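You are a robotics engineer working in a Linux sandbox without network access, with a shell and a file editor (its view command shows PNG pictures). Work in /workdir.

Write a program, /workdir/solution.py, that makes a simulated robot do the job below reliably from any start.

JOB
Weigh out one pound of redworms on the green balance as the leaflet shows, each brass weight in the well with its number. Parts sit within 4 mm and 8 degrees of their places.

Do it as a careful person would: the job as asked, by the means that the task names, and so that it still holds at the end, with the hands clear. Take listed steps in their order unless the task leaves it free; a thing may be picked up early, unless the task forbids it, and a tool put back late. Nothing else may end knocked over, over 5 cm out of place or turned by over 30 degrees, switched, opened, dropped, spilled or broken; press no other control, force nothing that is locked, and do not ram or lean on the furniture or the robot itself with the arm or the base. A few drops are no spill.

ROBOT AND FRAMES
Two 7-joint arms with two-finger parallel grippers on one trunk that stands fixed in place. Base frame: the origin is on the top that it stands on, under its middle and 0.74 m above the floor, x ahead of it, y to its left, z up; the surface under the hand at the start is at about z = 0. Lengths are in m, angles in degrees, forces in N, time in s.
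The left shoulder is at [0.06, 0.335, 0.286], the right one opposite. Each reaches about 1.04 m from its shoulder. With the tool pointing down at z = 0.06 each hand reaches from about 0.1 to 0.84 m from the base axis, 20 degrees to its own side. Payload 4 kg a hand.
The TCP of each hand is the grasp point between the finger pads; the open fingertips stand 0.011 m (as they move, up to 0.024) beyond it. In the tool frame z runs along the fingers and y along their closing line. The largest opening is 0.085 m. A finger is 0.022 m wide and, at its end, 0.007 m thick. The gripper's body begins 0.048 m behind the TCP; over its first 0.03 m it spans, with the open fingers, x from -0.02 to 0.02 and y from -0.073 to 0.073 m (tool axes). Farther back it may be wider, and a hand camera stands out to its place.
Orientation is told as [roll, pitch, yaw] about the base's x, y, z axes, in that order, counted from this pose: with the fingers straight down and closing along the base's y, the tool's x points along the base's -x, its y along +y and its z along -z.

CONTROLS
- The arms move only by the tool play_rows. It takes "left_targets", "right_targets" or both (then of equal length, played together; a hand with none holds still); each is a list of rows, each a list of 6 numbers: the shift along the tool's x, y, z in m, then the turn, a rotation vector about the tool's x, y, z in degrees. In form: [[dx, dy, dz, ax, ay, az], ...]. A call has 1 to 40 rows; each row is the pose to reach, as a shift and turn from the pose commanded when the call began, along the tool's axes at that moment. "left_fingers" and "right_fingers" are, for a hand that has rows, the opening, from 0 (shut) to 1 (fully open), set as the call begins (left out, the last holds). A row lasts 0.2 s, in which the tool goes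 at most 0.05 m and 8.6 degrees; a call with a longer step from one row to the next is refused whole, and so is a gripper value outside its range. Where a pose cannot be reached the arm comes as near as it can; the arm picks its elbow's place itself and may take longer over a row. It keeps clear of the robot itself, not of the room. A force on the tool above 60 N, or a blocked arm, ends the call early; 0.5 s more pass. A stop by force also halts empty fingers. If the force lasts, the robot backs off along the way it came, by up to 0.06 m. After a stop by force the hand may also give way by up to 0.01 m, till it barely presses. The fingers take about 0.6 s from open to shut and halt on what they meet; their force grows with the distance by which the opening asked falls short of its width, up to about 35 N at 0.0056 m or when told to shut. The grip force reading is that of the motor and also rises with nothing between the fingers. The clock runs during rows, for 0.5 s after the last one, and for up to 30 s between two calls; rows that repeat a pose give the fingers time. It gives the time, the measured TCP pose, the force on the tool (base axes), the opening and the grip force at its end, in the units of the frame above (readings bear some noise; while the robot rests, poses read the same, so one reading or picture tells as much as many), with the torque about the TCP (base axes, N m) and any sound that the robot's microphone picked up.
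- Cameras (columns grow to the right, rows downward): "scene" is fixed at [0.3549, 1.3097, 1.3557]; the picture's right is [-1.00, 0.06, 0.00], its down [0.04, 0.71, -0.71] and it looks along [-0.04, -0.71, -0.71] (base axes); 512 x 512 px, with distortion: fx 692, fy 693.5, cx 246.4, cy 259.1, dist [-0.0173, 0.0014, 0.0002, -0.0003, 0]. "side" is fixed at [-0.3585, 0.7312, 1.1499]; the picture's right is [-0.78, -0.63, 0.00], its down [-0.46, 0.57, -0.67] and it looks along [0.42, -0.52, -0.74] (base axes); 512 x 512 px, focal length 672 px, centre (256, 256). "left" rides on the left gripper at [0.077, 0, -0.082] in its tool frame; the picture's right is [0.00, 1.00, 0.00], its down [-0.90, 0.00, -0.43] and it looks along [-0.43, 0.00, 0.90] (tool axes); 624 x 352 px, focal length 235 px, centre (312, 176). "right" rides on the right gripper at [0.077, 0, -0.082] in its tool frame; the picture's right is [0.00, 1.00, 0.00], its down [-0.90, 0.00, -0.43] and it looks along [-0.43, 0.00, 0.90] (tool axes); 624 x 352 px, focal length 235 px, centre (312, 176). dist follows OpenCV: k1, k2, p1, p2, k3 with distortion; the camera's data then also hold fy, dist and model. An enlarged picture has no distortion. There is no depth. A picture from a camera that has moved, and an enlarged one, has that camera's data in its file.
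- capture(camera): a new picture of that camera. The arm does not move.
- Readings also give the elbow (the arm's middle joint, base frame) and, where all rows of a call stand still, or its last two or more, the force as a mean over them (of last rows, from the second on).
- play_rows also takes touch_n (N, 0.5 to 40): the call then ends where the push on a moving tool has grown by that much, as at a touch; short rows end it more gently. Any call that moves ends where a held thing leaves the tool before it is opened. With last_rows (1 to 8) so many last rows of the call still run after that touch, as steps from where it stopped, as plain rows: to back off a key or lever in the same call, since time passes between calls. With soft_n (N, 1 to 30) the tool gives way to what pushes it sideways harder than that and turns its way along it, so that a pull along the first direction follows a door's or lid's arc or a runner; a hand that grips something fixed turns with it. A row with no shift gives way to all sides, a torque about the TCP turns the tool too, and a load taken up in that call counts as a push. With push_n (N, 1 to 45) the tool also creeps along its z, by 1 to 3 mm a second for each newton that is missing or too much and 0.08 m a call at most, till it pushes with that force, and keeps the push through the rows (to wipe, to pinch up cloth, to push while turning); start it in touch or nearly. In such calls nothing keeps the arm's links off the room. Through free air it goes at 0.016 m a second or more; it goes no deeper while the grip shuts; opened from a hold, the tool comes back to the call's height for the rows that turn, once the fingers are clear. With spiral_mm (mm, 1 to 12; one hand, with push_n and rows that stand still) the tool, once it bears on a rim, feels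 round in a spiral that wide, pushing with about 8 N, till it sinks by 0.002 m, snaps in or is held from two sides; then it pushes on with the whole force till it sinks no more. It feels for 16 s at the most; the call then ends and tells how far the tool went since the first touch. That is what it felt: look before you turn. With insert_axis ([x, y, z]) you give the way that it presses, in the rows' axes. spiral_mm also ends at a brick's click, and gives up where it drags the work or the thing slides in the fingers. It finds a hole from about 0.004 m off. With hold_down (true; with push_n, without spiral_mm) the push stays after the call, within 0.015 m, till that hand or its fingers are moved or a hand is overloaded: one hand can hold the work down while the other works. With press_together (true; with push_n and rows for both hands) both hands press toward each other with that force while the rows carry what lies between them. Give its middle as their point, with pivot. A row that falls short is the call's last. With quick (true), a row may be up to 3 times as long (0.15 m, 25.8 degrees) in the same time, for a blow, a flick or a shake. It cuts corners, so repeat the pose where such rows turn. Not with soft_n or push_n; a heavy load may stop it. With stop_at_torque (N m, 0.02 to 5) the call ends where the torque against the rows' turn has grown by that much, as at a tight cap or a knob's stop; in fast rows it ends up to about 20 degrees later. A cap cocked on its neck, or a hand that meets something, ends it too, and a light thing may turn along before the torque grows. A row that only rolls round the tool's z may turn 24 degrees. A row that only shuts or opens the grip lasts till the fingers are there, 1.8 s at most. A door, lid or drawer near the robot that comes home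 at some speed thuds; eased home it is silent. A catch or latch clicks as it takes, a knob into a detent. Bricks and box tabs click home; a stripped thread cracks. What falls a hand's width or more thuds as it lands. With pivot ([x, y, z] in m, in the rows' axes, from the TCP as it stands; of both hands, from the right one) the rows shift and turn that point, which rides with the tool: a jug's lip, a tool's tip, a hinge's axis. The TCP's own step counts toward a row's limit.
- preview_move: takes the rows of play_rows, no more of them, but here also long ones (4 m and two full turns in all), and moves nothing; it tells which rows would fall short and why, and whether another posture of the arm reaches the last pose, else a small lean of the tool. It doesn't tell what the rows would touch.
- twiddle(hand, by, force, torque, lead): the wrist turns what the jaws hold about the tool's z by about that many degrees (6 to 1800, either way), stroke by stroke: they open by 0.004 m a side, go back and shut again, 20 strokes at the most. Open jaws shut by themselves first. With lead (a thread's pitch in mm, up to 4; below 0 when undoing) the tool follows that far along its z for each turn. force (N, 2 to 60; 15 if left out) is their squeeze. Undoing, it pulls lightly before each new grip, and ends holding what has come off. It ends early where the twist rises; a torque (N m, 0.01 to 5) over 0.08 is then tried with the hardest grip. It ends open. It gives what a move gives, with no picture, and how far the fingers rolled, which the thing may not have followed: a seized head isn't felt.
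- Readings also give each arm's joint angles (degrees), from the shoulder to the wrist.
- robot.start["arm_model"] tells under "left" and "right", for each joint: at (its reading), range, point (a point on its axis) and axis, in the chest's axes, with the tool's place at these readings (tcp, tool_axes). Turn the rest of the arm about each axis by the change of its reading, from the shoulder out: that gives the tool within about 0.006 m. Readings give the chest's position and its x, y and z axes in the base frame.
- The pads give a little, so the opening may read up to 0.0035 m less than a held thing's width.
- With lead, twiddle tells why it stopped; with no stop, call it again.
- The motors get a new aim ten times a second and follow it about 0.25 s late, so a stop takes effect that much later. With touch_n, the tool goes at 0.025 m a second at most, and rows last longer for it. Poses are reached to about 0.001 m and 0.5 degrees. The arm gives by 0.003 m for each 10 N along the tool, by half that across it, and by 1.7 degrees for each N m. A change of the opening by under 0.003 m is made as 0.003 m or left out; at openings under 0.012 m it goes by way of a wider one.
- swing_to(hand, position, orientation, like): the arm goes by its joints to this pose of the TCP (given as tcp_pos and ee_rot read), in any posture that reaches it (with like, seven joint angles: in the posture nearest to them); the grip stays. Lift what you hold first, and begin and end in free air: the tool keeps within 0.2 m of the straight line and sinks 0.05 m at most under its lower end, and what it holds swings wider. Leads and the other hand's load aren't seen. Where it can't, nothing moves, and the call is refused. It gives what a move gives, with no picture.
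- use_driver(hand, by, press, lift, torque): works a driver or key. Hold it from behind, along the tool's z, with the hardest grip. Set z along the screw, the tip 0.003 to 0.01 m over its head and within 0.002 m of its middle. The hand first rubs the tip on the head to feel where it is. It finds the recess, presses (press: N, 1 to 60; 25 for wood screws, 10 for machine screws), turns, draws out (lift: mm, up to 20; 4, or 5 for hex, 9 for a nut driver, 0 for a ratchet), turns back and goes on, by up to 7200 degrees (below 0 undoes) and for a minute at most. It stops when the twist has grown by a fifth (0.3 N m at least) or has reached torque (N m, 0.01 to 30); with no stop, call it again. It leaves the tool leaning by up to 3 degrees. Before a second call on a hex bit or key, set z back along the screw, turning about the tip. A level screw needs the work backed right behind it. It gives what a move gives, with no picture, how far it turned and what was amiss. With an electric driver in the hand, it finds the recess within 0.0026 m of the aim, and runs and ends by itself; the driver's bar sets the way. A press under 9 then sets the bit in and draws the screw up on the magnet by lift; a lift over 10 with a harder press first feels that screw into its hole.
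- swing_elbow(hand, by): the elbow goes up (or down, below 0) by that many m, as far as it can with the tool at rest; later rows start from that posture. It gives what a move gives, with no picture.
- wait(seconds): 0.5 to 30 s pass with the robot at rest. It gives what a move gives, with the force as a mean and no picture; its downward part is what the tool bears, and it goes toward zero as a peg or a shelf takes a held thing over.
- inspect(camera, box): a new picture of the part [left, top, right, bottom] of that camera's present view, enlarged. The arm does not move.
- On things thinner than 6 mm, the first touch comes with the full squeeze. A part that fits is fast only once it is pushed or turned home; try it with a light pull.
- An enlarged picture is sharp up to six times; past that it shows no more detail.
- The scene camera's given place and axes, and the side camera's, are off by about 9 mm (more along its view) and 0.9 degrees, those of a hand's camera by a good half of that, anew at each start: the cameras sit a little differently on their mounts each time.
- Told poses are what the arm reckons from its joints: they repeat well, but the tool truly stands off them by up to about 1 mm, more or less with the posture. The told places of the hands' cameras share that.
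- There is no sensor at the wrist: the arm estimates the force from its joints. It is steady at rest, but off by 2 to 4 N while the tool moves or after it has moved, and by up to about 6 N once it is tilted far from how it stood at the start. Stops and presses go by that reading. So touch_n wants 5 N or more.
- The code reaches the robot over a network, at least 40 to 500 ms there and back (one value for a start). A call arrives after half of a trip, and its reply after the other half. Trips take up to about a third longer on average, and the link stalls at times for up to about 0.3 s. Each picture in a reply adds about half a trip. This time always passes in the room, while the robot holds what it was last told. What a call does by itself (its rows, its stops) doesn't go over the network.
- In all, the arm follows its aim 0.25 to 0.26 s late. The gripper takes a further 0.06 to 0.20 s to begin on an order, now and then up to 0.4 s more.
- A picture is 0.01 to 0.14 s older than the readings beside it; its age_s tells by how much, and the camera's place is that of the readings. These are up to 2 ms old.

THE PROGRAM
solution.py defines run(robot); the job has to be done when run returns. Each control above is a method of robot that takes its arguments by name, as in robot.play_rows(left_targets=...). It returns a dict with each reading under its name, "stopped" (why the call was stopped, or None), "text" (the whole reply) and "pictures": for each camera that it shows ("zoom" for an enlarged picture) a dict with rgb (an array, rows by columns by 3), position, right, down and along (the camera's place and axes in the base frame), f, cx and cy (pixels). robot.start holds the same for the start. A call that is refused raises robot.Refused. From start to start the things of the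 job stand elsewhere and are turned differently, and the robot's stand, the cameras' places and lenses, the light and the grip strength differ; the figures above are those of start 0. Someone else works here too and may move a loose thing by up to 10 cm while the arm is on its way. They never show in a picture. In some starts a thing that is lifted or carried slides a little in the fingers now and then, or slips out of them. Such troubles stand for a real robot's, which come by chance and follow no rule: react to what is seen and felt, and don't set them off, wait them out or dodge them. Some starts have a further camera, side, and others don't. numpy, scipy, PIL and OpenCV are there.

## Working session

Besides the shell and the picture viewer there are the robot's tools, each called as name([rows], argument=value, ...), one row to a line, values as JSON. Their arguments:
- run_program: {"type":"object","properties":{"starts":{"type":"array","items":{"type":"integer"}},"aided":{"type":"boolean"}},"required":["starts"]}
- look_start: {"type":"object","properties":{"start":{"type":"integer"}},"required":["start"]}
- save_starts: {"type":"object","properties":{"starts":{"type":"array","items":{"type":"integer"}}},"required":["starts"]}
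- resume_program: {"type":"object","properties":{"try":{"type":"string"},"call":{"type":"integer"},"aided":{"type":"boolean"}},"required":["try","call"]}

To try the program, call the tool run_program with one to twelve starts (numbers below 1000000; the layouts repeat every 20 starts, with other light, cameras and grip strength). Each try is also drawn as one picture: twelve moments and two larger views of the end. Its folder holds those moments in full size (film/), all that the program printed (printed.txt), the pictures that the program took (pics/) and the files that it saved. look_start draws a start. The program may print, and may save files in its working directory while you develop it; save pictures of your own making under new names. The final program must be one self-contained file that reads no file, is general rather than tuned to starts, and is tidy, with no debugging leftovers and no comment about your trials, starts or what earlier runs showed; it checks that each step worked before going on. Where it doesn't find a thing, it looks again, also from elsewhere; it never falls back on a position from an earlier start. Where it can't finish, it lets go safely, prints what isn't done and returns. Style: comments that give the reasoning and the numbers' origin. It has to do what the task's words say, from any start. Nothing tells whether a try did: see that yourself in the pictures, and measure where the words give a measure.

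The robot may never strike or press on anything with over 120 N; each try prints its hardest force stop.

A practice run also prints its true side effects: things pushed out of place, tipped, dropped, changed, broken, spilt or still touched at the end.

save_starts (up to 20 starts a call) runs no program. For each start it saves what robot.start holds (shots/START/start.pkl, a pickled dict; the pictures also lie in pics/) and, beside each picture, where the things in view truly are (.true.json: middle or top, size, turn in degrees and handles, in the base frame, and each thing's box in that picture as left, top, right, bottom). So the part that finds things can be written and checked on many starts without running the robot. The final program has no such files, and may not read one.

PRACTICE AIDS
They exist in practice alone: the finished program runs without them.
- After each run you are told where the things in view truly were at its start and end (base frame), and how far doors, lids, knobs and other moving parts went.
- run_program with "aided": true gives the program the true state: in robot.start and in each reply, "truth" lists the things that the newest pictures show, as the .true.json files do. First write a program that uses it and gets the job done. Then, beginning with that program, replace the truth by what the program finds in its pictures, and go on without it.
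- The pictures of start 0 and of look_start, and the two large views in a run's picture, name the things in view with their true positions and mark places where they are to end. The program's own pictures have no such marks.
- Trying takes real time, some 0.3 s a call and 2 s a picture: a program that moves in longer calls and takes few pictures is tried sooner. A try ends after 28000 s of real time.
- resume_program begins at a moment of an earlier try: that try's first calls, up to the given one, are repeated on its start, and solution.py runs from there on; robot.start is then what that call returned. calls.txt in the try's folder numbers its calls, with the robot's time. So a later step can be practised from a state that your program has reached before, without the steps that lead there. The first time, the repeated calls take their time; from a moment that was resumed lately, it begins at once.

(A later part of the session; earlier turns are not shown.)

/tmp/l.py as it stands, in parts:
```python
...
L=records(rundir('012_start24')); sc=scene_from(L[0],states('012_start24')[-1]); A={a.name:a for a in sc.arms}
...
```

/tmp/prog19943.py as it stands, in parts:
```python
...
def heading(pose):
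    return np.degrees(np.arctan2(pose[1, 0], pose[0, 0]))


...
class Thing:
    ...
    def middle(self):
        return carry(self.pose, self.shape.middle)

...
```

```bash
cd /workdir && cat src/75_plan.py src/80_handle.py
```

```text
# ----------------------------------------------------------------------------
# Choosing how to take a thing and how to set it down
# ----------------------------------------------------------------------------
BACK = 0.07    # the hand comes and goes this far along its own z
RISE = 0.015   # a thing first goes straight up by this much: past a well's rim or a board's edge
HOVER = 0.08   # and comes straight down from this high: above the cups that are already there
TIGHT = 0.001  # the least clearance that is planned with
STEEPEST = 76  # degrees from the vertical; beyond that the wrist comes down on the bench
SPARE = (0.014, 0.007)  # how much wider than the thing the fingers open: at ease, or in a tight spot

# pose: the tool's, in the thing's frame. width: that of the thing between the pads.
Hold = namedtuple("Hold", "cost pose width")
# goal: the thing's pose when set down. q: the posture above it. final: that is its place, not a stop on the way.
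Stow = namedtuple("Stow", "cost goal q final")
Plan = namedtuple("Plan", "cost arm thing place hold opening q stow")
# pose: the tool's as the stroke begins, in the thing's frame. q: the posture from which the hand comes to that.
Push = namedtuple("Push", "cost arm thing pose stroke q")


def crowding(gap):
    """A cost for little clearance. From 8 mm on there is none."""
    return np.where(gap < TIGHT, np.inf, 2 * (1 - np.minimum(gap, 0.008) / 0.008) ** 2)


def lean_of(poses):
    """Degrees by which the fingers point away from straight down."""
    return np.degrees(np.arccos(np.clip(-poses[..., 2, 2], -1, 1)))


def pinches(shape, low, high, width, lean):
    """Pad positions on one round stretch at one lean: (cost, reach past the axis, depth below the top, pose).

    The pads touch the stretch along a line; the longer that is, the less the thing can swivel.
    """
    tip, axis = fingertip(width), np.linspace(low, high, 60)[:, None] * Z
    # The axis crosses the pad's middle line at this height on the thing, this far behind the tips.
    for height, behind in product(np.arange(low - 0.006, high, 0.0015),
                                  np.r_[-3:7, 8, 11, 15, 20] / 1000 if lean else (0,)):
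        pose = rigid(height * Z) @ spin(Y, lean) @ FINGERS_DOWN @ rigid((behind - tip) * Z)
        x, _, z = carry(inv(pose), axis).T
        length = (high - low) * np.mean((abs(x) < PAD_HALF - 0.0015) & (z < tip - 0.002) & (z > tip - 0.034))
        corners = carry(pose, [(-PAD_HALF, 0, tip), (PAD_HALF, 0, tip)])
        past, deep = (-np.sign(lean) * corners[:, 0]).max(), shape.shell[:, 2].max() - corners[:, 2].min()
        cost = 1.5 * max(0, 1 - length / min(high - low, 0.024)) + 0.25 * (lean / 45) ** 2 + 10 * deep
        if length >= 0.004:
            # While the tips stay well short of the thing's far side, their reach is no matter.
            yield cost, max(past, width / 2 - 0.006), deep, pose


@lru_cache(maxsize=None)
def holds(shape):
    """Ways to pinch a shape, up to a spin about its axis."""
    found, length = [], shape.shell[:, 2].max()
    if shape in WEIGHTS:  # one that lies along the balance's foot is free only at its two ends
        found += [Hold(1.5 - 100 * past, rigid(length / 2 * Z) @ spin(X, side) @ rigid((past - fingertip(length)) * Z), length)
                  for side, past in product((-90, 90), (0.001, 0.004))]
    for (low, high, width), lean in product(shape.grips, range(-135, 136, 15) if shape.round else range(-30, 31, 15)):
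        balls, kept = hand_balls(round(width + 0.006, 3)), []
        for cost, past, deep, pose in sorted(pinches(shape, low, high, width, lean), key=lambda row: row[0]):
            # A worse hold is worth having only if it takes up clearly less room than the better ones.
            if any(c <= cost and p < past + 0.0009 and d < deep + 0.003 for c, p, d in kept):
                continue
            # The fingers must pass the rest of the thing, if possible even when they go 2 or 4 mm too deep.
            centres = spread(np.array([shifted(pose, back) for back in (-0.004, -0.002, 0, 0.01, 0.02, 0.04)]), balls)
            gaps = np.min([distance(solid, centres) - balls[:, 3] for solid in shape.solids], (0, 2))
            if gaps[2:].min() > 0.0015:
                cost += 0.4 * np.sum(gaps[:2] <= 0.0015)
                if not any(c <= cost and p < past + 0.0009 and d < deep + 0.003 for c, p, d in kept):
                    kept.append((cost, past, deep))
                    found.append(Hold(cost, pose, width))
    return found


def stances(arm, poses, sweeps, away, skip):
    """For each tool pose, a cost and the posture from which the arm comes to it.

    sweeps: (opening, back, up) for each stage at which the hand must be clear. away: (back, up)
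    of the poses that the arm must reach as well; the posture is that of the first of them.
    """
    gap, costs, postures = np.full(len(poses), AMPLE), np.full(len(poses), np.inf), np.zeros((len(poses), 7))
    for width, back, up in sweeps:
        live = np.flatnonzero(gap >= TIGHT)
        if len(live):
            gap[live] = np.minimum(gap[live], arm.hand_gap(shifted(poses[live], back, up), hand_balls(round(width, 3)), skip))
    live = np.flatnonzero(gap >= TIGHT)
    q, index = arm.chain.solve(poses[live]) if len(live) else (None, live)
    if len(index):
        index = live[index]
        cost = crowding(gap[index]) + 0.5 * (lean_of(poses[index]) / 45) ** 2
        room = np.full(len(q), AMPLE)
        for back, up in [(0, 0), *away[::-1]]:
            ready, reached = arm.chain.follow(q, shifted(poses[index], back, up))
            cost[~reached | (arm.chain.slack(ready) < 2)] = np.inf
            room = np.minimum(room, arm.arm_gap(ready, hand_balls(0.04)))
        # The links, and the hand where a swing leaves it, want more room than the fingers do.
        room = np.minimum(room, arm.hand_gap(shifted(poses[index], back, up), hand_balls(0.04), skip))
        cost += crowding((room - 0.005) / 2) + 0.5 * (arm.effort(q) + arm.effort(ready, q))
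        for i in np.argsort(-cost):
            costs[index[i]], postures[index[i]] = cost[i], ready[i]
    return costs, postures


def load_gap(scene, thing, poses, skip):
    """The clearance of a thing at each of the poses from all but the things to skip and the bench."""
    points = spread(poses, thing.shape.shell)
    return scene.room.gap(points, np.zeros(points.shape[1]), [thing, *skip], floor=-1)


def free_spots(scene, arm, thing):
    """Flat, open places within the arm's easy reach, on a board or on the bare bench."""
    points = np.array([(x, y, 0) for x in np.arange(0.2, 0.56, 0.02) for y in np.arange(*scene.room.span, 0.02)])
    reach = np.linalg.norm((points - arm.chain.shoulder)[:, :2], axis=1)
    good = (reach > 0.27) & (reach < 0.6)
    for board in scene.all(BOARD):
        outside = (np.abs(carry(inv(board.pose), points)[:, :2]) - Board.HALF).max(1)
        good &= np.abs(outside) > thing.shape.radius + 0.01
        points[outside < 0, 2] = Board.THICK
    shells = [other.shell for other in scene.things if other is not thing and other.shape is not BOARD]
    clear = np.min([np.linalg.norm(points[:, None, :2] - shell[:, :2], axis=2).min(1) for shell in shells], 0)
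    walls = np.minimum(np.abs(points[:, 1:2] - scene.room.span).min(1), scene.room.x_max - points[:, 0])
    merit = (np.minimum(clear - thing.shape.radius, 0.08) + 0.3 * np.minimum(walls, 0.3) - 0.3 * np.abs(reach - 0.42)
             - 0.03 * np.linalg.norm(points - thing.middle, axis=1))
    merit[~good | (clear < thing.shape.radius + 0.015)] = -np.inf
    spots = []
    while len(spots) < 3 and np.isfinite(merit.max()):
        spots.append(points[merit.argmax()])
        merit[np.linalg.norm(points - spots[-1], axis=1) < 0.08] = -np.inf
    return spots


def destinations(scene, arm, thing, place):
    """(costs, poses, final): the thing's place; else upright at a free spot; else lying there."""
    found = []
    if place:
        seat = scene.seat(place)
        way = np.array([shifted(seat, 0, up) for up in np.linspace(0.01, HOVER, 5)])
        if load_gap(scene, thing, way, scene.all(place.carrier)).min() > 0:
            found.append((np.zeros(1), np.array([seat @ spin(Z, turn) for turn in thing.shape.turns]), True))
    stops = np.array([rigid(spot) @ spin(Z, turn) for spot in free_spots(scene, arm, thing) for turn in range(0, 360, 30)])
    if len(stops):
        found.append((np.full(1, 1.6), stops, False))
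    if len(stops) and tilt(thing.pose) > 45:
        # One that stands on its head is first laid on its side, rolled whichever way suits the hand.
        poses = [thing.pose] if tilt(thing.pose) < 125 else [spin(Y, 90) @ spin(Z, roll) for roll in range(0, 360, 15)]
        # It must then lie so that the hand can come at it from its top end, 55 degrees off the vertical.
        top = np.degrees(np.arctan2(poses[0][1, 2], poses[0][0, 2]))
        again = stops @ rigid(0.03 * Z) @ spin(Z, top) @ spin(Y, 55) @ FINGERS_DOWN
        costs, _ = stances(arm, again, [(FULL_OPENING, BACK, 0), (0.05, 0, 0)], [(BACK, 0)], [thing])
        for pose in poses:
            below = [*carry(pose, thing.shape.middle)[:2], carry(pose, thing.shape.shell)[:, 2].min()]
            found.append((5 + np.minimum(costs, 4), stops @ inv(rigid(below)) @ pose, False))
    return found


def best_stow(arm, thing, hold, ends, worst=np.inf):
    """The best way to set down a thing that is held like this, if one costs less than worst."""
    best = None
    sweeps = [(hold.width, 0, up) for up in (0, 0.012, 0.025, 0.045, HOVER)]
    sweeps += [(hold.width + SPARE[1], back, 0) for back in (0, 0.02, 0.04, BACK)]
    for extra, goals, final in ends:
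        if extra.min() < worst and lean_of(goals @ hold.pose).min() < STEEPEST:
            costs, postures = stances(arm, goals @ hold.pose, sweeps, [(0, HOVER), (BACK, 0)], [thing])
            # A leaning hand sees and feels less well; a close fit is better made after a new grip.
            costs += extra + final * (lean_of(hold.pose) / 45) ** 2
            i = costs.argmin()
            if costs[i] < worst:
                worst, best = costs[i], Stow(costs[i], goals[i], postures[i], final)
    return best


def plan_move(scene, arm, thing, place):
    """The best way for this arm to bring the thing to its place or nearer to that, or None."""
    if thing.shape.round and tilt(thing.pose) > 3:  # so that one of the spins closes the fingers level
        thing.pose = thing.pose @ spin(Z, np.degrees(np.arctan2(thing.pose[2, 1], thing.pose[2, 0])))
    table, spins = holds(thing.shape), np.array([spin(Z, turn) for turn in range(0, 360, 15)])
    poses = np.array([thing.pose @ spins @ hold.pose for hold in table])
    ends, best = destinations(scene, arm, thing, place), None
    touching = min(0.001, load_gap(scene, thing, thing.pose[None], scene.all(BOARD))[0]) - 0.001
    least = np.array([hold.cost for hold in table]) + 0.5 * (lean_of(poses).min(1) / 45) ** 2
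    for row in np.argsort(least):
        hold, worst = table[row], best.cost if best else np.inf
        if least[row] + 0.7 > worst:  # what the postures cost at the very least, as a rule
            break
        grasps = poses[row][lean_of(poses[row]) < STEEPEST]
        if not len(grasps):
            continue
        lifted = np.min([load_gap(scene, thing, shifted(grasps, back, RISE) @ inv(grasps) @ thing.pose,
                                  scene.all(BOARD)) for back in (0, 0.02, 0.04, BACK)], 0)
        grasps, stows = grasps[lifted >= touching], {}
        for extra, spare in zip((0, 0.8), SPARE):
            sweeps = [(hold.width, 0, 0), *((hold.width + spare, back, 0) for back in (0, 0.01, 0.022, 0.04)),
                      (FULL_OPENING, BACK, 0), (hold.width, 0, RISE), (hold.width, 0.035, RISE)]
            costs, postures = stances(arm, grasps, sweeps, [(BACK, 0), (BACK, RISE)], [thing])
            costs += hold.cost + extra
            # A round thing may be set down with any spin, so how it was taken up does not matter to that.
            for i in np.argsort(costs)[:1 if thing.shape.round else None]:
                if costs[i] >= worst:
                    break
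                taken = hold._replace(pose=inv(thing.pose) @ grasps[i])
                stow = best_stow(arm, thing, taken, ends, worst - costs[i])
                if stow:
                    worst = costs[i] + stow.cost
                    best = Plan(worst, arm, thing, place, taken, hold.width + spare, postures[i], stow)
            if len(grasps) == 0 or costs.min() < hold.cost + 1.3:
                break
    return best


def plan_push(scene, arm, thing):
    """The best way for this arm to push a weight or cup into the open with shut fingers, or None."""
    bottom, top = thing.shell[:, 2].min(), thing.shell[:, 2].max()
    body = carry(thing.pose, np.mean(thing.shape.grips[0][:2]) * Z)
    under = scene.all(BOARD) if bottom > Board.THICK / 2 else []
    touching = min(0.001, load_gap(scene, thing, thing.pose[None], under)[0]) - 0.001
    balls, lengths, pushes = hand_balls(0.0), np.linspace(0.01, 0.06, 6), []
    # Tool poses that have the lowest 5 mm of the fingertips, which do the pushing, standing on the origin.
    tools = np.array([spin(Z, yaw) @ spin(Y, pitch) @ spin(X, roll) @ FINGERS_DOWN
                      for yaw, pitch, roll in product(range(0, 360, 20), range(-54, 55, 18), (-25, 0, 25))])
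    for tool, points in zip(tools, spread(tools, balls) - balls[:, 3:] * Z):
        lowest = points[:, 2].min()
        tool[:3, 3] -= [*points[points[:, 2] < lowest + 0.005, :2].mean(0), lowest]
    for way in (spin(Z, turn)[:3, 0] for turn in range(0, 360, 20)):
        free = load_gap(scene, thing, np.array([rigid(length * way) @ thing.pose for length in lengths]), under)
        travel = lengths[np.cumprod(free >= touching) > 0].max(initial=0)
        # What a push is worth: the room that it wins for a ball the size of the hand, above the thing.
        above = (body + travel * way + 0.07 * Z)[None, None]
        worth = 60 * scene.room.gap(above, np.full(1, 0.07), [thing], floor=-1)[0] + 20 * travel
        start, stroke = body - (((body - thing.shell) @ way).max() + 0.012) * way, (0.012 + travel) * way
        for share in (0.25, 0.65) if travel > 0.015 else ():  # low if there is room, else over the balance's foot
            poses = rigid((*start[:2], bottom + share * (top - bottom))) @ tools
            for part in (0.25, 0.5, 0.75):
                poses = poses[arm.hand_gap(rigid(part * stroke) @ poses, balls, [thing]) >= TIGHT]
            sweeps = [(0, back, 0) for back in (0, 0.02, 0.04, BACK)]
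            costs, postures = stances(arm, poses, sweeps + [(FULL_OPENING, BACK, 0)], [(BACK, 0)], [])
            costs += stances(arm, rigid(stroke) @ poses, sweeps, [(BACK, 0)], [thing])[0]
            pushes += [Push(costs[i] / 4 + share - worth, arm, thing, inv(thing.pose) @ poses[i], stroke, postures[i])
                       for i in np.argsort(costs)[:1] if np.isfinite(costs[i])]
    return min(pushes, key=itemgetter(0), default=None)


def choose(scene, places):
    """The plan to carry out next. Wells nearest the dial go first, while there is room round them."""
    dial = carry(scene.all(BALANCE)[0].pose, 0.012 * Y)
    places = sorted((place for place in places if scene.all(place.carrier)),
                    key=lambda place: np.linalg.norm((scene.seat(place)[:3, 3] - dial)[:2]))
    jobs = [(thing, place) for shape in dict.fromkeys(place.shape for place in places)
            for place in [next(place for place in places if place.shape is shape)]
            for thing in scene.loose(shape) if not scene.riders(thing)]  # a tray is only carried empty
    # What lies on the balance is in the way, so it goes first; what stands near an arm's foot goes last.
    jobs.sort(key=lambda job: -min(np.linalg.norm((job[0].middle - arm.chain.shoulder)[:2]) for arm in scene.arms)
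              - (job[0].middle[2] > 0.08))
    best = None
    for rank in (0, 1):
        for thing, place in jobs:
            arm = scene.nearest_arms(thing)[rank]
            arm.other.park()
            plan = plan_move(scene, arm, thing, place)
            if plan and (not best or plan.cost + 1.5 * rank < best.cost):
                best = plan._replace(cost=plan.cost + 1.5 * rank)
            if best and best.cost < 3:
                return best
        if best and best.cost < 8:
            return best
    return best


# ----------------------------------------------------------------------------
# Taking and setting down
# ----------------------------------------------------------------------------
TOUCH = 7  # newtons; the estimate is off by up to 4 while the tool moves
FIRM = 10  # the same, plus the 4.5 N with which the loaded beam pushes back


def gauge(scene, arm):
    """Measures how the held thing sits in the fingers, which may have pushed it or let it slide."""
    thing, blockers = arm.held, scene.room.blockers([arm.held])
    # The pads centre it and line it up: it can only have slid in their plane or swivelled about the closing line.
    doubts = doubt((0.002, 0.0007), 0.002, (1, 4), 2, inv(arm.grip))
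    view = arm.look(thing, 0.015)
    share, seen = refined(Thing(thing.shape, view.tool @ arm.grip), [view], doubts, blockers)
    if share < CLEAR:
        wide = arm.look(thing, 0.03)
        guesses = [Thing(thing.shape, wide.tool @ rigid((x, 0, z)) @ spin(Y, turn) @ arm.grip)
                   for x, z, turn in product((-0.005, 0, 0.005), (0, 0.006, 0.012, 0.018), (-30, -15, 0, 15, 30))]
        better, slid = refined(best_fit(guesses, [wide], 1.5 * doubts, 0.003, blockers)[1], [wide], doubts, blockers)
        if better > max(FOUND, share + 0.13):  # the best of sixty guesses gains up to 0.1 by chance alone
            share, seen, view = better, slid, wide
    if share < FAINT - 0.1:  # in front of its like, a thing shows fewer of its edges than it otherwise would
        raise Setback(f"the {thing.shape.name} is not as expected in the fingers", thing)
    measured = inv(view.tool) @ seen.pose
    # Reflections in a cup's wall put its fit off by about 1 mm, so half of a small change is believed.
    small = thing.shape.clear and np.linalg.norm((measured - arm.grip)[:3, 3]) < 0.004
    arm.grip = blend(arm.grip, measured, 0 if share < FAINT else 0.5 if small else 1)
    thing.pose = view.tool @ arm.grip


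def locate(scene, arm, thing, doubts):
    """Measures a thing anew from where the hand is; each posture has its own small error."""
    if not scene.refit(thing, [arm.look(thing, 0.015)], doubts):
        raise Setback(f"the {thing.shape.name} is no longer where it was", thing)


def approach(scene, plan, pose, opening):
    """Brings the hand to a pose that is told in the thing's frame, after a last look at the thing."""
    arm, thing, before = plan.arm, plan.thing, plan.thing.middle
    arm.go(plan.q, shifted(thing.pose @ pose, BACK))
    locate(scene, arm, thing, doubt(0.003, 0.001, 1.5, 2))
    if np.linalg.norm(thing.middle - before) > 0.004:  # more than the plan's clearances allow for
        raise Setback(f"the {thing.shape.name} has shifted")
    goal = thing.pose @ pose @ arm.lag
    arm.set_fingers(opening)
    if not arm.move([shifted(goal, BACK - 0.01), goal], touch_n=TOUCH):
        raise Setback(f"the hand was stopped short of the {thing.shape.name}", thing)


def push(scene, plan):
    approach(scene, plan, plan.pose, 0)
    plan.arm.move([rigid(plan.stroke) @ plan.arm.pose], touch_n=FIRM)
    plan.arm.move([shifted(plan.arm.pose, BACK)], step=0.008)


def take(scene, plan):
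    arm, thing, hold, name = plan.arm, plan.thing, plan.hold, plan.thing.shape.name
    approach(scene, plan, hold.pose, plan.opening)
    grasp = arm.pose
    arm.set_fingers(0)
    if not -0.007 < arm.width - hold.width < 0.003:  # the pads give by up to 3.5 mm
        arm.set_fingers(plan.opening)
        raise Setback(f"the fingers did not close on the {name} as they should", thing)
    arm.held, arm.grip, thing.place = thing, inv(hold.pose), None
    if not arm.move([shifted(grasp, 0, RISE), shifted(grasp, BACK, RISE)], step=0.008):
        raise Setback(f"the {name} could not be lifted", thing)


def lower(scene, arm, place, goal):
    """Brings the held thing down into its place. The play is 1.5 mm, so it is measured on the way."""
    thing, carrier = arm.held, scene.all(place.carrier)[0]
    turn = spin(Z, heading(inv(scene.seat(place)) @ goal))
    lowest = Balance.LOWEST + (Tray.FLOOR if thing.shape.round else 0)

    def aim(height, aside=(0, 0)):
        return rigid((*aside, height)) @ scene.seat(place) @ turn @ inv(arm.grip) @ arm.lag

    if thing.shape.round:
        locate(scene, arm, carrier, doubt(0.002, 0.004, 0.3, 1.5))
    # The rim stands 8 mm above the seat. After a miss, the next tries feel round about.
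    for aside in 0.0015 * np.array([(0, 0), (0, 0), (1, 0), (-0.5, 0.87), (-0.5, -0.87)]):
        if not arm.move([aim(0.014)], touch_n=TOUCH):
            raise Setback(f"something is in the way of the {thing.shape.name}", carrier)
        gauge(scene, arm)
        if thing.shape.round:
            scene.refit(carrier, [arm.look(carrier, 0.005)], doubt(0.0007, 0.001, 0.2, 0.4))
        # A raised pan gives way, so only near its stop does the height tell the seat from the rim.
        sink = max(0.0005, scene.seat(place)[2, 3] - lowest - 0.0005)
        arm.move([aim(0.012, aside), aim(-sink, aside)], step=0.003, touch_n=FIRM)
        # On a rim it may swivel in the fingers instead of stopping the arm: the foot's highest point tells.
        lag = arm.lag
        gauge(scene, arm)
        arm.lag = lag  # that picture was taken while the arm gave
        if carry(thing.pose, thing.shape.foot)[:, 2].max() < lowest + 0.005:
            if sink > 0.002:
                arm.move([aim(0, aside)], step=0.002)  # lets the pan come back gently
            return
        arm.move([shifted(arm.pose, 0, 0.014)], step=0.004)
    raise Setback(f"the {thing.shape.name} would not go into its place", carrier)


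def release(arm, width):
    arm.held = None
    arm.set_fingers(max(width, arm.width) + SPARE[1])
    arm.move([shifted(arm.pose, BACK)], step=0.008)
    arm.open()


def put(scene, plan):
    """Sets the held thing down: in its place if there is a way, else at a free spot. Tells which."""
    arm, thing, place, width, stow = plan.arm, plan.thing, plan.place, plan.hold.width, plan.stow
    for _ in range(3):  # it may slide in the fingers on the way, and then the way is chosen anew
        grip = arm.grip
        stow = best_stow(arm, thing, Hold(0, inv(grip), width), destinations(scene, arm, thing, place)) or stow
        arm.go(stow.q, shifted(stow.goal @ inv(grip), 0, HOVER))
        gauge(scene, arm)
        slid = twist(inv(grip) @ arm.grip)
        if np.linalg.norm(slid[:3]) < 0.003 and np.linalg.norm(slid[3:]) < np.radians(6):
            break
    if stow.final:
        lower(scene, arm, place, stow.goal)
    else:
        down = stow.goal @ inv(arm.grip) @ arm.lag
        arm.move([shifted(down, 0, HOVER - 0.01), shifted(down, 0, -0.002)], touch_n=TOUCH)
    release(arm, width)
    return stow.final


def perches(shape):
    """Poses, told from the seat, in which one side of the foot rests on the rim, 8 mm up."""
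    for turn, over in product(range(0, 360, 45), (0.003, 0.007)):
        half = carry(spin(Z, -turn), shape.foot)[:, 0].max()
        lean = turned_about(np.eye(4), -half * X, spin(Y, -np.degrees(np.arctan2(0.008, 2 * half - over))))
        yield spin(Z, turn) @ rigid(over * X) @ lean @ spin(Z, -turn)


def verify(scene, thing, place, views):
    """Makes sure that a thing sits in its place. A bad or faint result earns pictures from two more sides."""
    shape = thing.shape
    doubts = doubt(0.0015, 0.002, 3, 0) if shape.round else doubt(0.0015, 0.004, 1, 1.5)
    seat = scene.seat(place) @ spin(Z, heading(inv(scene.seat(place)) @ thing.pose))
    for enough in (CLEAR, FOUND):
        if shape.round:
            thing.pose = seat
        share = scene.refit(thing, views, doubts)
        rival, perched = best_fit([Thing(shape, seat @ pose) for pose in perches(shape)], views, doubts, 0.002,
                                  scene.room.blockers([thing]))
        if rival > max(share + 0.03, FAINT):
            share, thing.pose = rival, perched.pose
        if share >= enough and scene.sits(thing, place):
            thing.pose = thing.pose @ aligned(Z, thing.pose[2, :3])  # what sits in its place stands level
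            return
        if enough == CLEAR:
            views = views + scene.close_views(thing, (35, 35), 0.015, views)
    thing.place = None
    raise Setback(f"the {shape.name} does not sit right", *([] if share >= FOUND else [thing]))


def carry_out(scene, plan):
    arm, thing, place = plan.arm, plan.thing, plan.place
    carrier = scene.all(place.carrier)[0] if place else None
    arm.other.park()
    if plan.stow.final and place.carrier is BALANCE:
        # A tray hides its pan. So the pan is measured first, from the posture that will bring the tray.
        arm.go(plan.stow.q)
        locate(scene, arm, carrier, doubt(0.002, 0.001, 0, 1))
    take(scene, plan)
    gauge(scene, arm)
    if not put(scene, plan):
        locate(scene, arm, thing, doubt(0.002, 0.002, 3, 2))
        scene.settle(thing)
        return
    thing.place = place
    if thing.shape.round:  # the pan may have moved when the fingers let go
        scene.refit(carrier, [arm.look(carrier, 0.01)], doubt(0.001, 0.004, 0.3, 1))
    verify(scene, thing, place, [arm.look(thing, 0.015)])


def let_go(scene, arm):
    """After a setback: sets down whatever is held, by feel, and takes the hand out into free air."""
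    thing = arm.held
    if thing:
        arm.move([shifted(arm.pose, 0, max(0.015, HOVER + 0.03 - thing.shell[:, 2].min()))], step=0.008)
        stow = best_stow(arm, thing, Hold(0, inv(arm.grip), arm.width), destinations(scene, arm, thing, None))
        with suppress(NoWay):
            if stow:
                arm.go(stow.q, shifted(stow.goal @ inv(arm.grip), 0, HOVER))
        arm.move([shifted(arm.pose, 0, -thing.shell[:, 2].min() - 0.01)], touch_n=TOUCH)
        release(arm, arm.width)
    arm.escape(Arm.TRANSIT)
    arm.open()
    return [thing] if thing else []
```

```bash
cd /workdir && cat /tmp/l.py; cat dev/wrap.py; cat dev/stress.py; cat dev/state.py; ls runs; free -m; df -h /workdir | tail -1
```

```text
import sys; sys.path.insert(0,'/workdir/dev')
from state import *
L=records(rundir('012_start24')); sc=scene_from(L[0],states('012_start24')[-1]); A={a.name:a for a in sc.arms}
def view(n): return View(A[L[n][1]['camera']].camera,list(L[n][2]['pictures'].values())[0],.085)
true=np.array([.313,.222,.069]); b=sc.all(BALANCE)[0]; print('local',carry(inv(b.pose),true))
sets={'local':[225,228,230],'s0':[232,235,237,239,241,245,248,250,252],'s1':[255,257,259,261,263,266,268,270,272]}
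if __name__=='__main__':
  for mask in (1,0):
    if not mask:
        for s in (BALANCE,*TIPPED): s.gaudy=s.gaudy[1:]
    for k,ns in sets.items():
        V=[view(n) for n in ns]; print(mask,k,likeliest_spot('brass',V,sc.things+sc.floor,lambda p:np.ones(len(p),bool)), likeliest_spot('brass',V,sc.things+sc.floor,lambda p:np.linalg.norm(p-true,axis=1)<.025))


# ---- dev wrapper (not part of the final program) ----
import pickle, time, traceback
_S = dict(n=0, t=0.0, truth=[], out=None, views=[])
def _say(*a):
    if _S['out'] is None: return
    print(f"[{_S['n']:3d} {_S['t']:6.1f}s]", *a, file=_S['out'], flush=True)
def _vs(views): return [dict(n=getattr(v, 'n', 0), pose=v.pose, width=getattr(v, 'width', 0), hand=getattr(v, 'hand', '')) for v in views]
def _mm(v): return '(' + ','.join(f'{1e3*x:.1f}' for x in v) + ')'
_KEY = {'8 oz ': 'eight', '4 oz ': 'four ', '2 oz ': 'two o', 'cup o': 'redwo', 'black': 'black', 'white': 'white', 'green': 'green'}
def _true(thing):
    k = _KEY.get(thing.shape.name[:5])
    c = [t for t in _S['truth'] if k and t['name'].startswith(k)]
    if not c: return ''
    t = min(c, key=lambda t: np.linalg.norm(np.array(t['centre']) - thing.middle))
    return f" | err{_mm(thing.middle - t['centre'])} true tilt {t.get('tilt')} yaw {t.get('yaw')}"
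def _desc(t): return f"{t.shape.name[:9]} at{_mm(t.middle)} tilt {tilt(t.pose):.1f} yaw {heading(t.pose):.1f}"
class _Rec:
    def __init__(s, robot, save=True):
        s._r, s.start, s.Refused = robot, robot.start, robot.Refused
        s.f = open('rec.pkl', 'wb') if save else None
        s.dump(dict(robot.start))
    def dump(s, x):
        if s.f: pickle.dump(x, s.f); s.f.flush()
    def __getattr__(s, name):
        def call(**kw):
            _S['n'] += 1
            try: r = getattr(s._r, name)(**kw)
            except s._r.Refused as e:
                s.dump((name, kw, str(e))); _say('REFUSED', name, str(e)[:200]); raise
            s.dump((name, kw, dict(r)))
            _S['t'] = r.get('time', _S['t'])
            if r.get('truth') and r.get('pictures'): _S['truth'] = r['truth']
            if r.get('stopped'): _say('STOPPED', name, r['stopped'])
            if name == 'play_rows':
                h = 'left' if 'left_targets' in kw else 'right'
                _say('   rows', h, len(kw[h + '_targets']), {k: (round(v, 3) if isinstance(v, float) else v) for k, v in kw.items() if 'targets' not in k}, 'tcp', _mm(r[h + '_tcp_pos']), 'F', r[h + '_contact_force'], 'w', r[h + '_width'], 'g', r[h + '_grasp_force'])
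            return r
        return call
def _wrap(owner, name, after=None, before=None):
    g = globals(); f = g[name] if owner is None else getattr(owner, name)
    def w(*a, **k):
        pre = before(*a, **k) if before else None
        t0 = time.process_time(); r = f(*a, **k); _S['cpu'] = time.process_time() - t0
        if after: after(r, pre, *a, **k)
        return r
    if owner is None: g[name] = w
    else: setattr(owner, name, w)
def _a(r, pre, *a, **k):
    if _S.get('fresh', True) or r[0] > _S['share']: _S['share'] = r[0]; _S['best'] = r[1]
    _S['fresh'] = False
_wrap(None, 'refined', _a)
def _a(r, pre, scene, thing, views, doubts):
    d = twist(inv(pre) @ _S['best'].pose)
    _say(f"refit {'ok ' if r else 'BAD'} {_S['share']:.2f} {_desc(thing)} moved{_mm(_S['best'].middle - carry(pre, thing.shape.middle))} {np.degrees(np.linalg.norm(d[3:])):.1f}deg views {[v['n'] for v in _vs(views)]}" + _true(thing))
    _S['views'].append((_S['n'], _vs(views), Thing(_S['best'].shape, _S['best'].pose), Thing(thing.shape, pre)))
_wrap(Scene, 'refit', _a, lambda scene, thing, *a: (_S.update(fresh=True), thing.pose)[1])
def _a(r, pre, arm, *a, **k):
    if _S['n'] // 100 > _S.get('saved', 0) and _S.get('save') and 'states' in _S:
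    r.n, r.width, r.hand, _S['look'] = _S['n'], arm.width, arm.name, r
_wrap(Arm, 'look', _a)
def _a(r, pre, shapes, views, *a, **k):
    _say(f"identify {r[0]:.2f} {_desc(r[1])} views {[v['n'] for v in _vs(views)]}" + _true(r[1])); _S['views'].append((_S['n'], _vs(views), Thing(r[1].shape, r[1].pose), None))
_wrap(None, 'identify_round', _a); _wrap(None, 'identify_flat', _a)
def _plan(p): return p and f"{p.arm.name} {_desc(p.thing)} cost {p.cost:.2f} hold lean {lean_of(p.hold.pose):.0f} z {p.hold.pose[2,3]*1e3:.0f} w {p.hold.width*1e3:.0f} open {p.opening*1e3:.0f} final {p.stow.final} goal{_mm(p.stow.goal[:3,3])}"
def _state(sc): return dict(n=_S['n'], things=[(t.shape.name, getattr(t.shape, 'lean', 0), t.pose) for t in sc.things], arms=[(a.q, a.pose, a.width, a.camera.error, a.camera.cast) for a in sc.arms])
_wrap(None, 'choose', lambda r, pre, *a: _say(f"PLAN ({_S['cpu']:.0f}s)", _plan(r)), lambda sc, *a: _S.setdefault('states', []).append(_state(sc)))
_wrap(None, 'recover', None, lambda scene, s: _say('SETBACK', s, [t.shape.name for t in s.doubted], '@', [f.name for f in traceback.extract_tb(s.__traceback__) if f.name != 'w'][1:]))
_wrap(Scene, 'first_look', lambda r, pre, s: _say('FIRST LOOK missing', [m.name for m in s.missing()], 'cal', [_mm(a.camera.error[:3, 3]) for a in s.arms]), lambda s: _S.update(scene=s))
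def _a(r, pre, scene, arm):
    t = arm.held; v = _S['look']; _S['views'].append((_S['n'], _vs([v]), Thing(t.shape, t.pose), Thing(t.shape, v.tool @ pre)))
    _say(f"gauge {_S['share']:.2f} {_desc(t)} slid", _mm(carry(arm.grip, t.shape.middle) - carry(pre, t.shape.middle)), np.degrees(twist(arm.grip @ inv(pre))[3:]).round(1), 'lag', _mm(arm.lag[:3, 3]), _true(t))
_wrap(None, 'gauge', _a, lambda scene, arm: (_S.update(fresh=True), arm.grip)[1])
def _dump(path):
    fits = [(n, views, best.shape.name, best.pose, pre and pre.pose) for n, views, best, pre in _S['views']]
    pickle.dump(dict(fits=fits, states=_S.get('states'), cams={a.name: (a.camera.error, a.camera.cast) for a in _S['scene'].arms}), open(path, 'wb'))
_run = run
def run(robot, save=True, out='diag.txt'):
    _S['save'] = save; _S['out'] = open(out, 'w'); t0 = time.process_time()
    try: _run(_Rec(robot, save))
    except Exception:
        _say(traceback.format_exc()); print(traceback.format_exc()[-400:])
        if not save: raise
    if save: _dump('fits.pkl')
    print(f"calls {_S['n']} time {_S['t']:.0f} cpu {time.process_time()-t0:.0f}")

# ---- dev only: drops things on purpose, to exercise the recovery ----
_D = dict(rng=None, left=4, at=None)
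def _b(scene, plan):
    if _D['rng'] is None: _D['rng'] = np.random.default_rng(int(abs(plan.arm.robot.start['left_tcp_pos'][0]) * 1e4 + 1e4 * plan.arm.robot.start['pictures']['left']['rgb'][::50, ::50].sum()))
    r = _D['rng']; _D['at'] = r.uniform(0.15, 1.0) if _D['left'] and r.random() < (0.33 if plan.thing.shape.round else 0.08) else None
_wrap(None, 'put', None, _b)
_route = Arm.route
def _go(self, goal, pose=None, _go=Arm.go):
    if self.held and _D['at']:
        share, _D['at'] = _D['at'], None; _D['left'] -= 1
        way = np.array([self.q, *self.route(goal)]); s = np.r_[0, np.cumsum(np.abs(np.diff(way, axis=0)).max(1) + 1e-6)]
        stop = np.array([np.interp(share * s[-1], s, way[:, j]) for j in range(7)])
        try: _go(self, stop)
        except NoWay: return _go(self, goal, pose)
        _say('DROP', _desc(self.held))
        self.robot.play_rows(**{self.name + '_targets': [[0] * 6] * 3, self.name + '_fingers': min(1, (self.width + .012) / .085)})
        self.set_fingers(0)
        _say('still held', self.width)
    return _go(self, goal, pose)
Arm.go = _go
# state.py: builds a Scene (current src) from a state saved by the wrapper, with a robot that just goes where told
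import sys; sys.path.insert(0,'/workdir/dev')
from replay import *
globals().update(program()); import os
class Fake:
    class Refused(Exception): pass
    def __init__(s,st): s.start=st; s.r=dict(st)
    def swing_to(s,hand,position,orientation,like):
        s.r=dict(s.r); s.r[hand+'_tcp_pos']=position; s.r[hand+'_ee_rot']=orientation; s.r[hand+'_joint angles']=like; return s.r
def first(d):
    return pickle.load(open(rundir(d)+'/rec.pkl','rb'))
def scene_from(start,state):
    sc=Scene(Fake(start)); shapes={s.name:s for s in (*WANTED,BOARD,LEAFLET)}
    for name,lean,pose in state['things']:
        sh=shapes[name]
        if lean: sh=TIPPED[lean>0]
        sc.things.append(Thing(sh,pose))
    sc.note_places(); sc.room.learn_bounds(sc.all(LEAFLET)[0]); sc.room.travel=.078; sc.floor=[Thing(FLOOR,sc.all(LEAFLET)[0].pose)]
    for a,(q,pose,w,e,c) in zip(sc.arms,state['arms']): a.q,a.pose,a.width,a.camera.error,a.camera.cast=q,pose,w,e,c
    return sc
def states(d):
    d=rundir(d)
    if os.path.exists(d+'/states.pkl'): return pickle.load(open(d+'/states.pkl','rb'))
    return pickle.load(open(d+'/fits.pkl','rb'))['states']
def open_places(sc): return next(filter(None,[[p for p in step if not sc.occupant(p)] for step in STEPS]),None)
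002_start8
003_start13
004_start7
005_start0
005_start14
006_start10
006_start11
006_start12
006_start16
006_start17
006_start18
006_start3
006_start4
006_start6
006_start9
007_start13
007_start15
007_start7
008_start14
008_start15
008_start16
008_start4
009_start0
009_start1
009_start10
009_start11
009_start12
009_start18
009_start2
009_start3
009_start5
009_start6
009_start8
009_start9
010_start10
010_start11
010_start17
010_start18
010_start19
010_start23
010_start26
010_start27
010_start32
010_start34
010_start36
010_start4
011_start19
012_start20
012_start21
012_start22
012_start24
012_start25
012_start28
012_start29
012_start30
012_start33
012_start35
012_start37
012_start38
               total        used        free      shared  buff/cache   available
Mem:            3984         355        2954          13         906        3629
Swap:              0           0           0
/dev/vda        252G  8.0G   74G  10% /
```

```bash
cd /workdir; cat dev/replay.py dev/upto.py dev/mkresume.py dev/ed.py
```

```text
# replay.py RUNDIR [upto]: runs that try's own solution.py (or src with SRC=1) on its recorded replies
import sys,os,pickle,glob,numpy as np,cv2
sys.path.insert(0,'/workdir/dev')
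from mont import *
np.set_printoptions(precision=3,suppress=True,linewidth=200)
class End(BaseException): pass
def records(d):
    f=open(d+'/rec.pkl','rb'); o=[]
    while True:
        try: o.append(pickle.load(f))
        except (EOFError,pickle.UnpicklingError): return o
class Player:
    class Refused(Exception): pass
    def __init__(s,d,upto=10**9): s.L=records(d); s.start=s.L[0]; s.i=0; s.upto=upto
    def __getattr__(s,name):
        def call(**kw):
            s.i+=1
            if s.i>=len(s.L) or s.i>s.upto: raise End
            n,k,r=s.L[s.i]
            if n!=name: print('DIVERGED at',s.i,n,name); raise End
            if isinstance(r,str): raise s.Refused(r)
            return r
        return call
def rundir(d): return d if os.path.isdir(d) else sorted(glob.glob(f'/workdir/runs/{d}*'))[0]
def program(d=None):
    code=open(d+'/solution.py').read() if d else ''.join(open(f).read() for f in sorted(glob.glob('/workdir/src/[0-9]*.py'))+['/workdir/dev/wrap.py'])
    fn=f'/tmp/prog{os.getpid()}.py'; open(fn,'w').write(code); ns={}; exec(compile(code,fn,'exec'),ns); return ns
def replay(d,upto=10**9,src=False):
    d=rundir(d); ns=program(None if src else d)
    try: ns['run'](Player(d,upto),False,f'/tmp/diag{os.getpid()}.txt')
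    except End: pass
    return ns
def draw(ns,view,things,text='',zoom=1,cols=((0,255,0),(255,0,255),(255,255,0))):
    im=cv2.resize(view.rgb[:,:,::-1].astype(np.uint8),None,fx=zoom,fy=zoom,interpolation=cv2.INTER_CUBIC)
    for t,col in zip(things,cols):
        if t is None: continue
        e=ns['visible_edges'](t,view,[])
        for u in view.project(ns['carry'](t.pose,e[:,:3])): cv2.circle(im,tuple((((u+.5)*zoom-.5)*16).round().astype(int)),12,col,-1,cv2.LINE_AA,4)
    return label(im,text)
# upto.py RUN n out: replays a try's own program to call n and saves the scene's state
import sys; sys.path.insert(0,'/workdir/dev')
from replay import *
ns=replay(sys.argv[1],int(sys.argv[2]))
pickle.dump(ns['_S']['states']+[ns['_state'](ns['_S']['scene'])],open(rundir(sys.argv[1])+'/states.pkl','wb'))
# mkresume.py RUN index: writes dev/resume.py, which goes on from that recorded state
import sys; sys.path.insert(0,'/workdir/dev')
from state import *
import zlib,base64
d=sys.argv[1]; st=states(d)[int(sys.argv[2])]; start=dict(first(d)); start.pop('truth',None)
start['pictures']={k:{**v,'rgb':np.zeros_like(v['rgb'])} for k,v in start['pictures'].items()}
blob=base64.b64encode(zlib.compress(pickle.dumps((start,st)))).decode()
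open('/workdir/dev/resume.py','w').write(f'''
import zlib, base64
_START, _STATE = pickle.loads(zlib.decompress(base64.b64decode("{blob}")))
def _run(robot):
    now, robot.start = robot.start, _START
    sc = _S['scene'] = Scene(robot); shapes = {{s.name: s for s in (*WANTED, BOARD, LEAFLET)}}
    for name, lean, pose in _STATE['things']:
        sc.things.append(Thing(TIPPED[lean > 0] if lean else shapes[name], pose))
    sc.note_places(); sc.room.learn_bounds(sc.all(LEAFLET)[0]); sc.room.travel = .078; sc.floor = [Thing(FLOOR, sc.all(LEAFLET)[0].pose)]
    for a, (q, pose, w, e, c) in zip(sc.arms, _STATE['arms']): a.camera.error, a.camera.cast = e, c
    reply = robot.wait(seconds=0.5)
    for a in sc.arms: a.read(reply)
    print('done', work(sc))
    for a in sc.arms: a.park()
''')
print('call',st['n'])
import os
def sub(f,a,b,n=1):
    f='/workdir/'+f if os.path.exists('/workdir/'+f) else f'/workdir/src/{f}.py'; s=open(f).read(); assert s.count(a)==n,(f,a,s.count(a)); open(f,'w').write(s.replace(a,b))
```

```bash
cd /workdir && cat > /tmp/l2.py <<'E'
import sys; sys.path.insert(0,'/tmp')
from l import *
import time
for n,(name,kw,r) in list(enumerate(L))[200:0:-1] if 0 else []: pass
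tr=None
for i in range(len(L)-1,0,-1):
    r=L[i][2]
    if isinstance(r,dict) and r.get('truth'):
        c=[t for t in r['truth'] if t['name'].startswith('four')]
        if c: tr=c[0]; print(i,tr); break
print([(t.shape.name,t.middle.round(3),bool(t.place)) for t in sc.things])
print(heading(b.pose))
E
OMP_NUM_THREADS=1 python3 /tmp/l2.py; tail -30 runs/012_start24/diag.txt | cut -c1-220
```

```text
local [ 0.023 -0.013  0.069]
305 {'name': 'four ounce weight', 'centre': [0.313, 0.222, 0.069], 'size': [0.028, 0.028, 0.036], 'yaw': 163.0, 'tilt': 26, 'foot_top_z': [0.044, 0.093]}
[('leaflet', array([0.624, 0.146, 0.132]), False), ('board', array([0.34 , 0.486, 0.009]), False), ('board', array([ 0.337, -0.146,  0.009]), False), ('green balance', array([0.341, 0.215, 0.069]), False), ('white cup holder', array([0.256, 0.195, 0.111]), True), ('black weight plate', array([0.422, 0.236, 0.104]), True), ('cup of redworms', array([0.12 , 0.036, 0.025]), False), ('cup of redworms', array([0.447, 0.057, 0.034]), False), ('cup of redworms', array([ 0.143, -0.228,  0.038]), False), ('cup of redworms', array([ 0.241, -0.13 ,  0.043]), False), ('8 oz weight', array([0.461, 0.212, 0.11 ]), True), ('2 oz weight', array([0.382, 0.26 , 0.103]), True), ('2 oz weight', array([0.223, 0.664, 0.01 ]), False)]
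-166.48107261059002
[211  699.9s] identify 0.77 4 oz weig at(356.4,274.8,115.6) tilt 0.2 yaw -0.0 views [209, 211] | err(-0.6,0.8,0.6) true tilt 0 yaw 143.0
[211  699.9s] PLAN (1s) left 4 oz weig at(356.5,274.8,115.6) tilt 0.0 yaw -0.0 cost 0.37 hold lean 0 z 50 w 16 open 30 final True goal(397.9,197.9,89.1)
[213  709.6s] refit ok  0.80 4 oz weig at(356.7,274.4,115.4) tilt 0.2 yaw 0.0 moved(0.2,-0.4,-0.2) 0.2deg views [213] | err(-0.3,0.4,0.4) true tilt 0 yaw 143.0
[214  713.2s]    rows left 5 {'left_fingers': 0.351} tcp (356.1,274.6,217.4) F [1.5, -1.6, 0.4] w 0.0296 g 0.0
[215  716.9s]    rows left 6 {'touch_n': 7} tcp (356.0,274.1,146.7) F [1.1, 1.0, 0.9] w 0.0296 g 0.0
[216  719.0s]    rows left 5 {'left_fingers': 0.0} tcp (356.4,273.7,147.2) F [1.1, 0.8, 1.1] w 0.0157 g 32.0
[217  722.1s]    rows left 11 {} tcp (356.7,273.9,231.4) F [0.4, 0.3, -1.7] w 0.0157 g 32.1
[218  722.1s] gauge 0.75 4 oz weig at(356.5,275.3,200.6) tilt 0.3 yaw 0.0 slid (0.0,0.4,-0.1) [-0.1  0.2 -0. ] lag (1.1,1.0,0.6)  | err(-0.5,1.3,0.6) true tilt 0 yaw 143.0
[219  725.8s] DROP 4 oz weig at(372.2,251.5,196.8) tilt 0.2 yaw -5.4
[220  727.8s]    rows left 3 {'left_fingers': 0.326} tcp (372.5,252.0,228.4) F [-0.4, 0.2, -0.3] w 0.028 g 0.0
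[221  730.1s]    rows left 5 {'left_fingers': 0.0} tcp (372.5,252.0,228.4) F [-0.3, 0.2, -0.4] w 0.0 g 25.2
[221  730.1s] SETBACK the 4 oz weight slipped out of the fingers ['4 oz weight'] @ ['carry_out', 'put', '_go', 'set_fingers', 'read']
[222  732.9s]    rows left 5 {} tcp (373.1,251.4,268.7) F [1.9, -0.3, -2.7] w 0.0 g 25.1
[223  735.3s]    rows left 5 {'left_fingers': 1.0} tcp (373.0,251.4,268.2) F [1.9, -0.3, -2.7] w 0.0851 g 0.1
[273  914.0s] PLAN (7s) left 2 oz weig at(222.6,664.3,10.2) tilt 100.3 yaw 93.8 cost 7.95 hold lean 90 z 10 w 22 open 36 final False goal(413.6,433.0,21.7)
[276  927.2s] refit ok  0.81 2 oz weig at(222.8,663.7,10.2) tilt 98.3 yaw 93.9 moved(0.2,-0.6,-0.0) 2.0deg views [276] | err(-0.2,0.7,0.2) true tilt 100 yaw 22.0
[277  932.6s]    rows left 5 {'left_fingers': 0.42} tcp (222.0,676.2,101.1) F [0.3, 0.5, 0.4] w 0.0355 g 0.1
[278  936.4s]    rows left 7 {'touch_n': 7} tcp (223.8,661.8,31.5) F [1.0, 1.2, 1.0] w 0.0355 g 0.1
[279  938.5s]    rows left 5 {'left_fingers': 0.0} tcp (223.8,661.9,31.8) F [1.2, 1.3, 1.4] w 0.0216 g 32.3
[280  941.5s]    rows left 11 {} tcp (222.5,672.1,116.3) F [2.1, -0.3, -1.7] w 0.0216 g 32.1
[281  941.5s] gauge 0.81 2 oz weig at(222.5,674.2,94.6) tilt 100.1 yaw 97.4 slid (0.2,0.5,-0.3) [-0.6 -1.4 -1.4] lag (-0.5,0.9,0.2)  | err(-0.5,0.2,0.6) true tilt 100 yaw 23.0
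[283  946.3s] DROP 2 oz weig at(306.3,619.6,156.2) tilt 100.1 yaw 88.2
[284  948.0s]    rows left 3 {'left_fingers': 0.395} tcp (305.5,618.0,178.0) F [0.9, -0.3, -1.2] w 0.0336 g 0.1
[285  950.3s]    rows left 5 {'left_fingers': 0.0} tcp (305.5,618.0,178.0) F [0.9, -0.2, -1.2] w 0.0 g 26.3
[285  950.3s] SETBACK the 2 oz weight slipped out of the fingers ['2 oz weight'] @ ['carry_out', 'put', '_go', 'set_fingers', 'read']
[286  952.9s]    rows left 5 {} tcp (305.4,624.2,217.9) F [0.8, 0.9, -1.5] w 0.0 g 25.6
[287  955.4s]    rows left 5 {'left_fingers': 1.0} tcp (305.5,624.0,217.2) F [0.8, 0.9, -1.6] w 0.0851 g 0.2
[297  994.5s] identify 0.81 2 oz weig at(267.1,499.4,23.8) tilt 0.3 yaw -0.0 views [295, 297] | err(-0.9,1.4,-0.2) true tilt 0 yaw -84.0
[303 1012.7s] identify 0.08 2 oz weig at(233.9,101.3,44.7) tilt 150.6 yaw -140.0 views [301, 303] | err(-149.1,-157.7,-59.3) true tilt 0 yaw -59.0
[305 1024.6s] identify 0.04 2 oz weig at(278.4,100.7,39.1) tilt 22.3 yaw 51.5 views [301, 303, 305] | err(-104.6,-158.3,-64.9) true tilt 0 yaw -59.0
```

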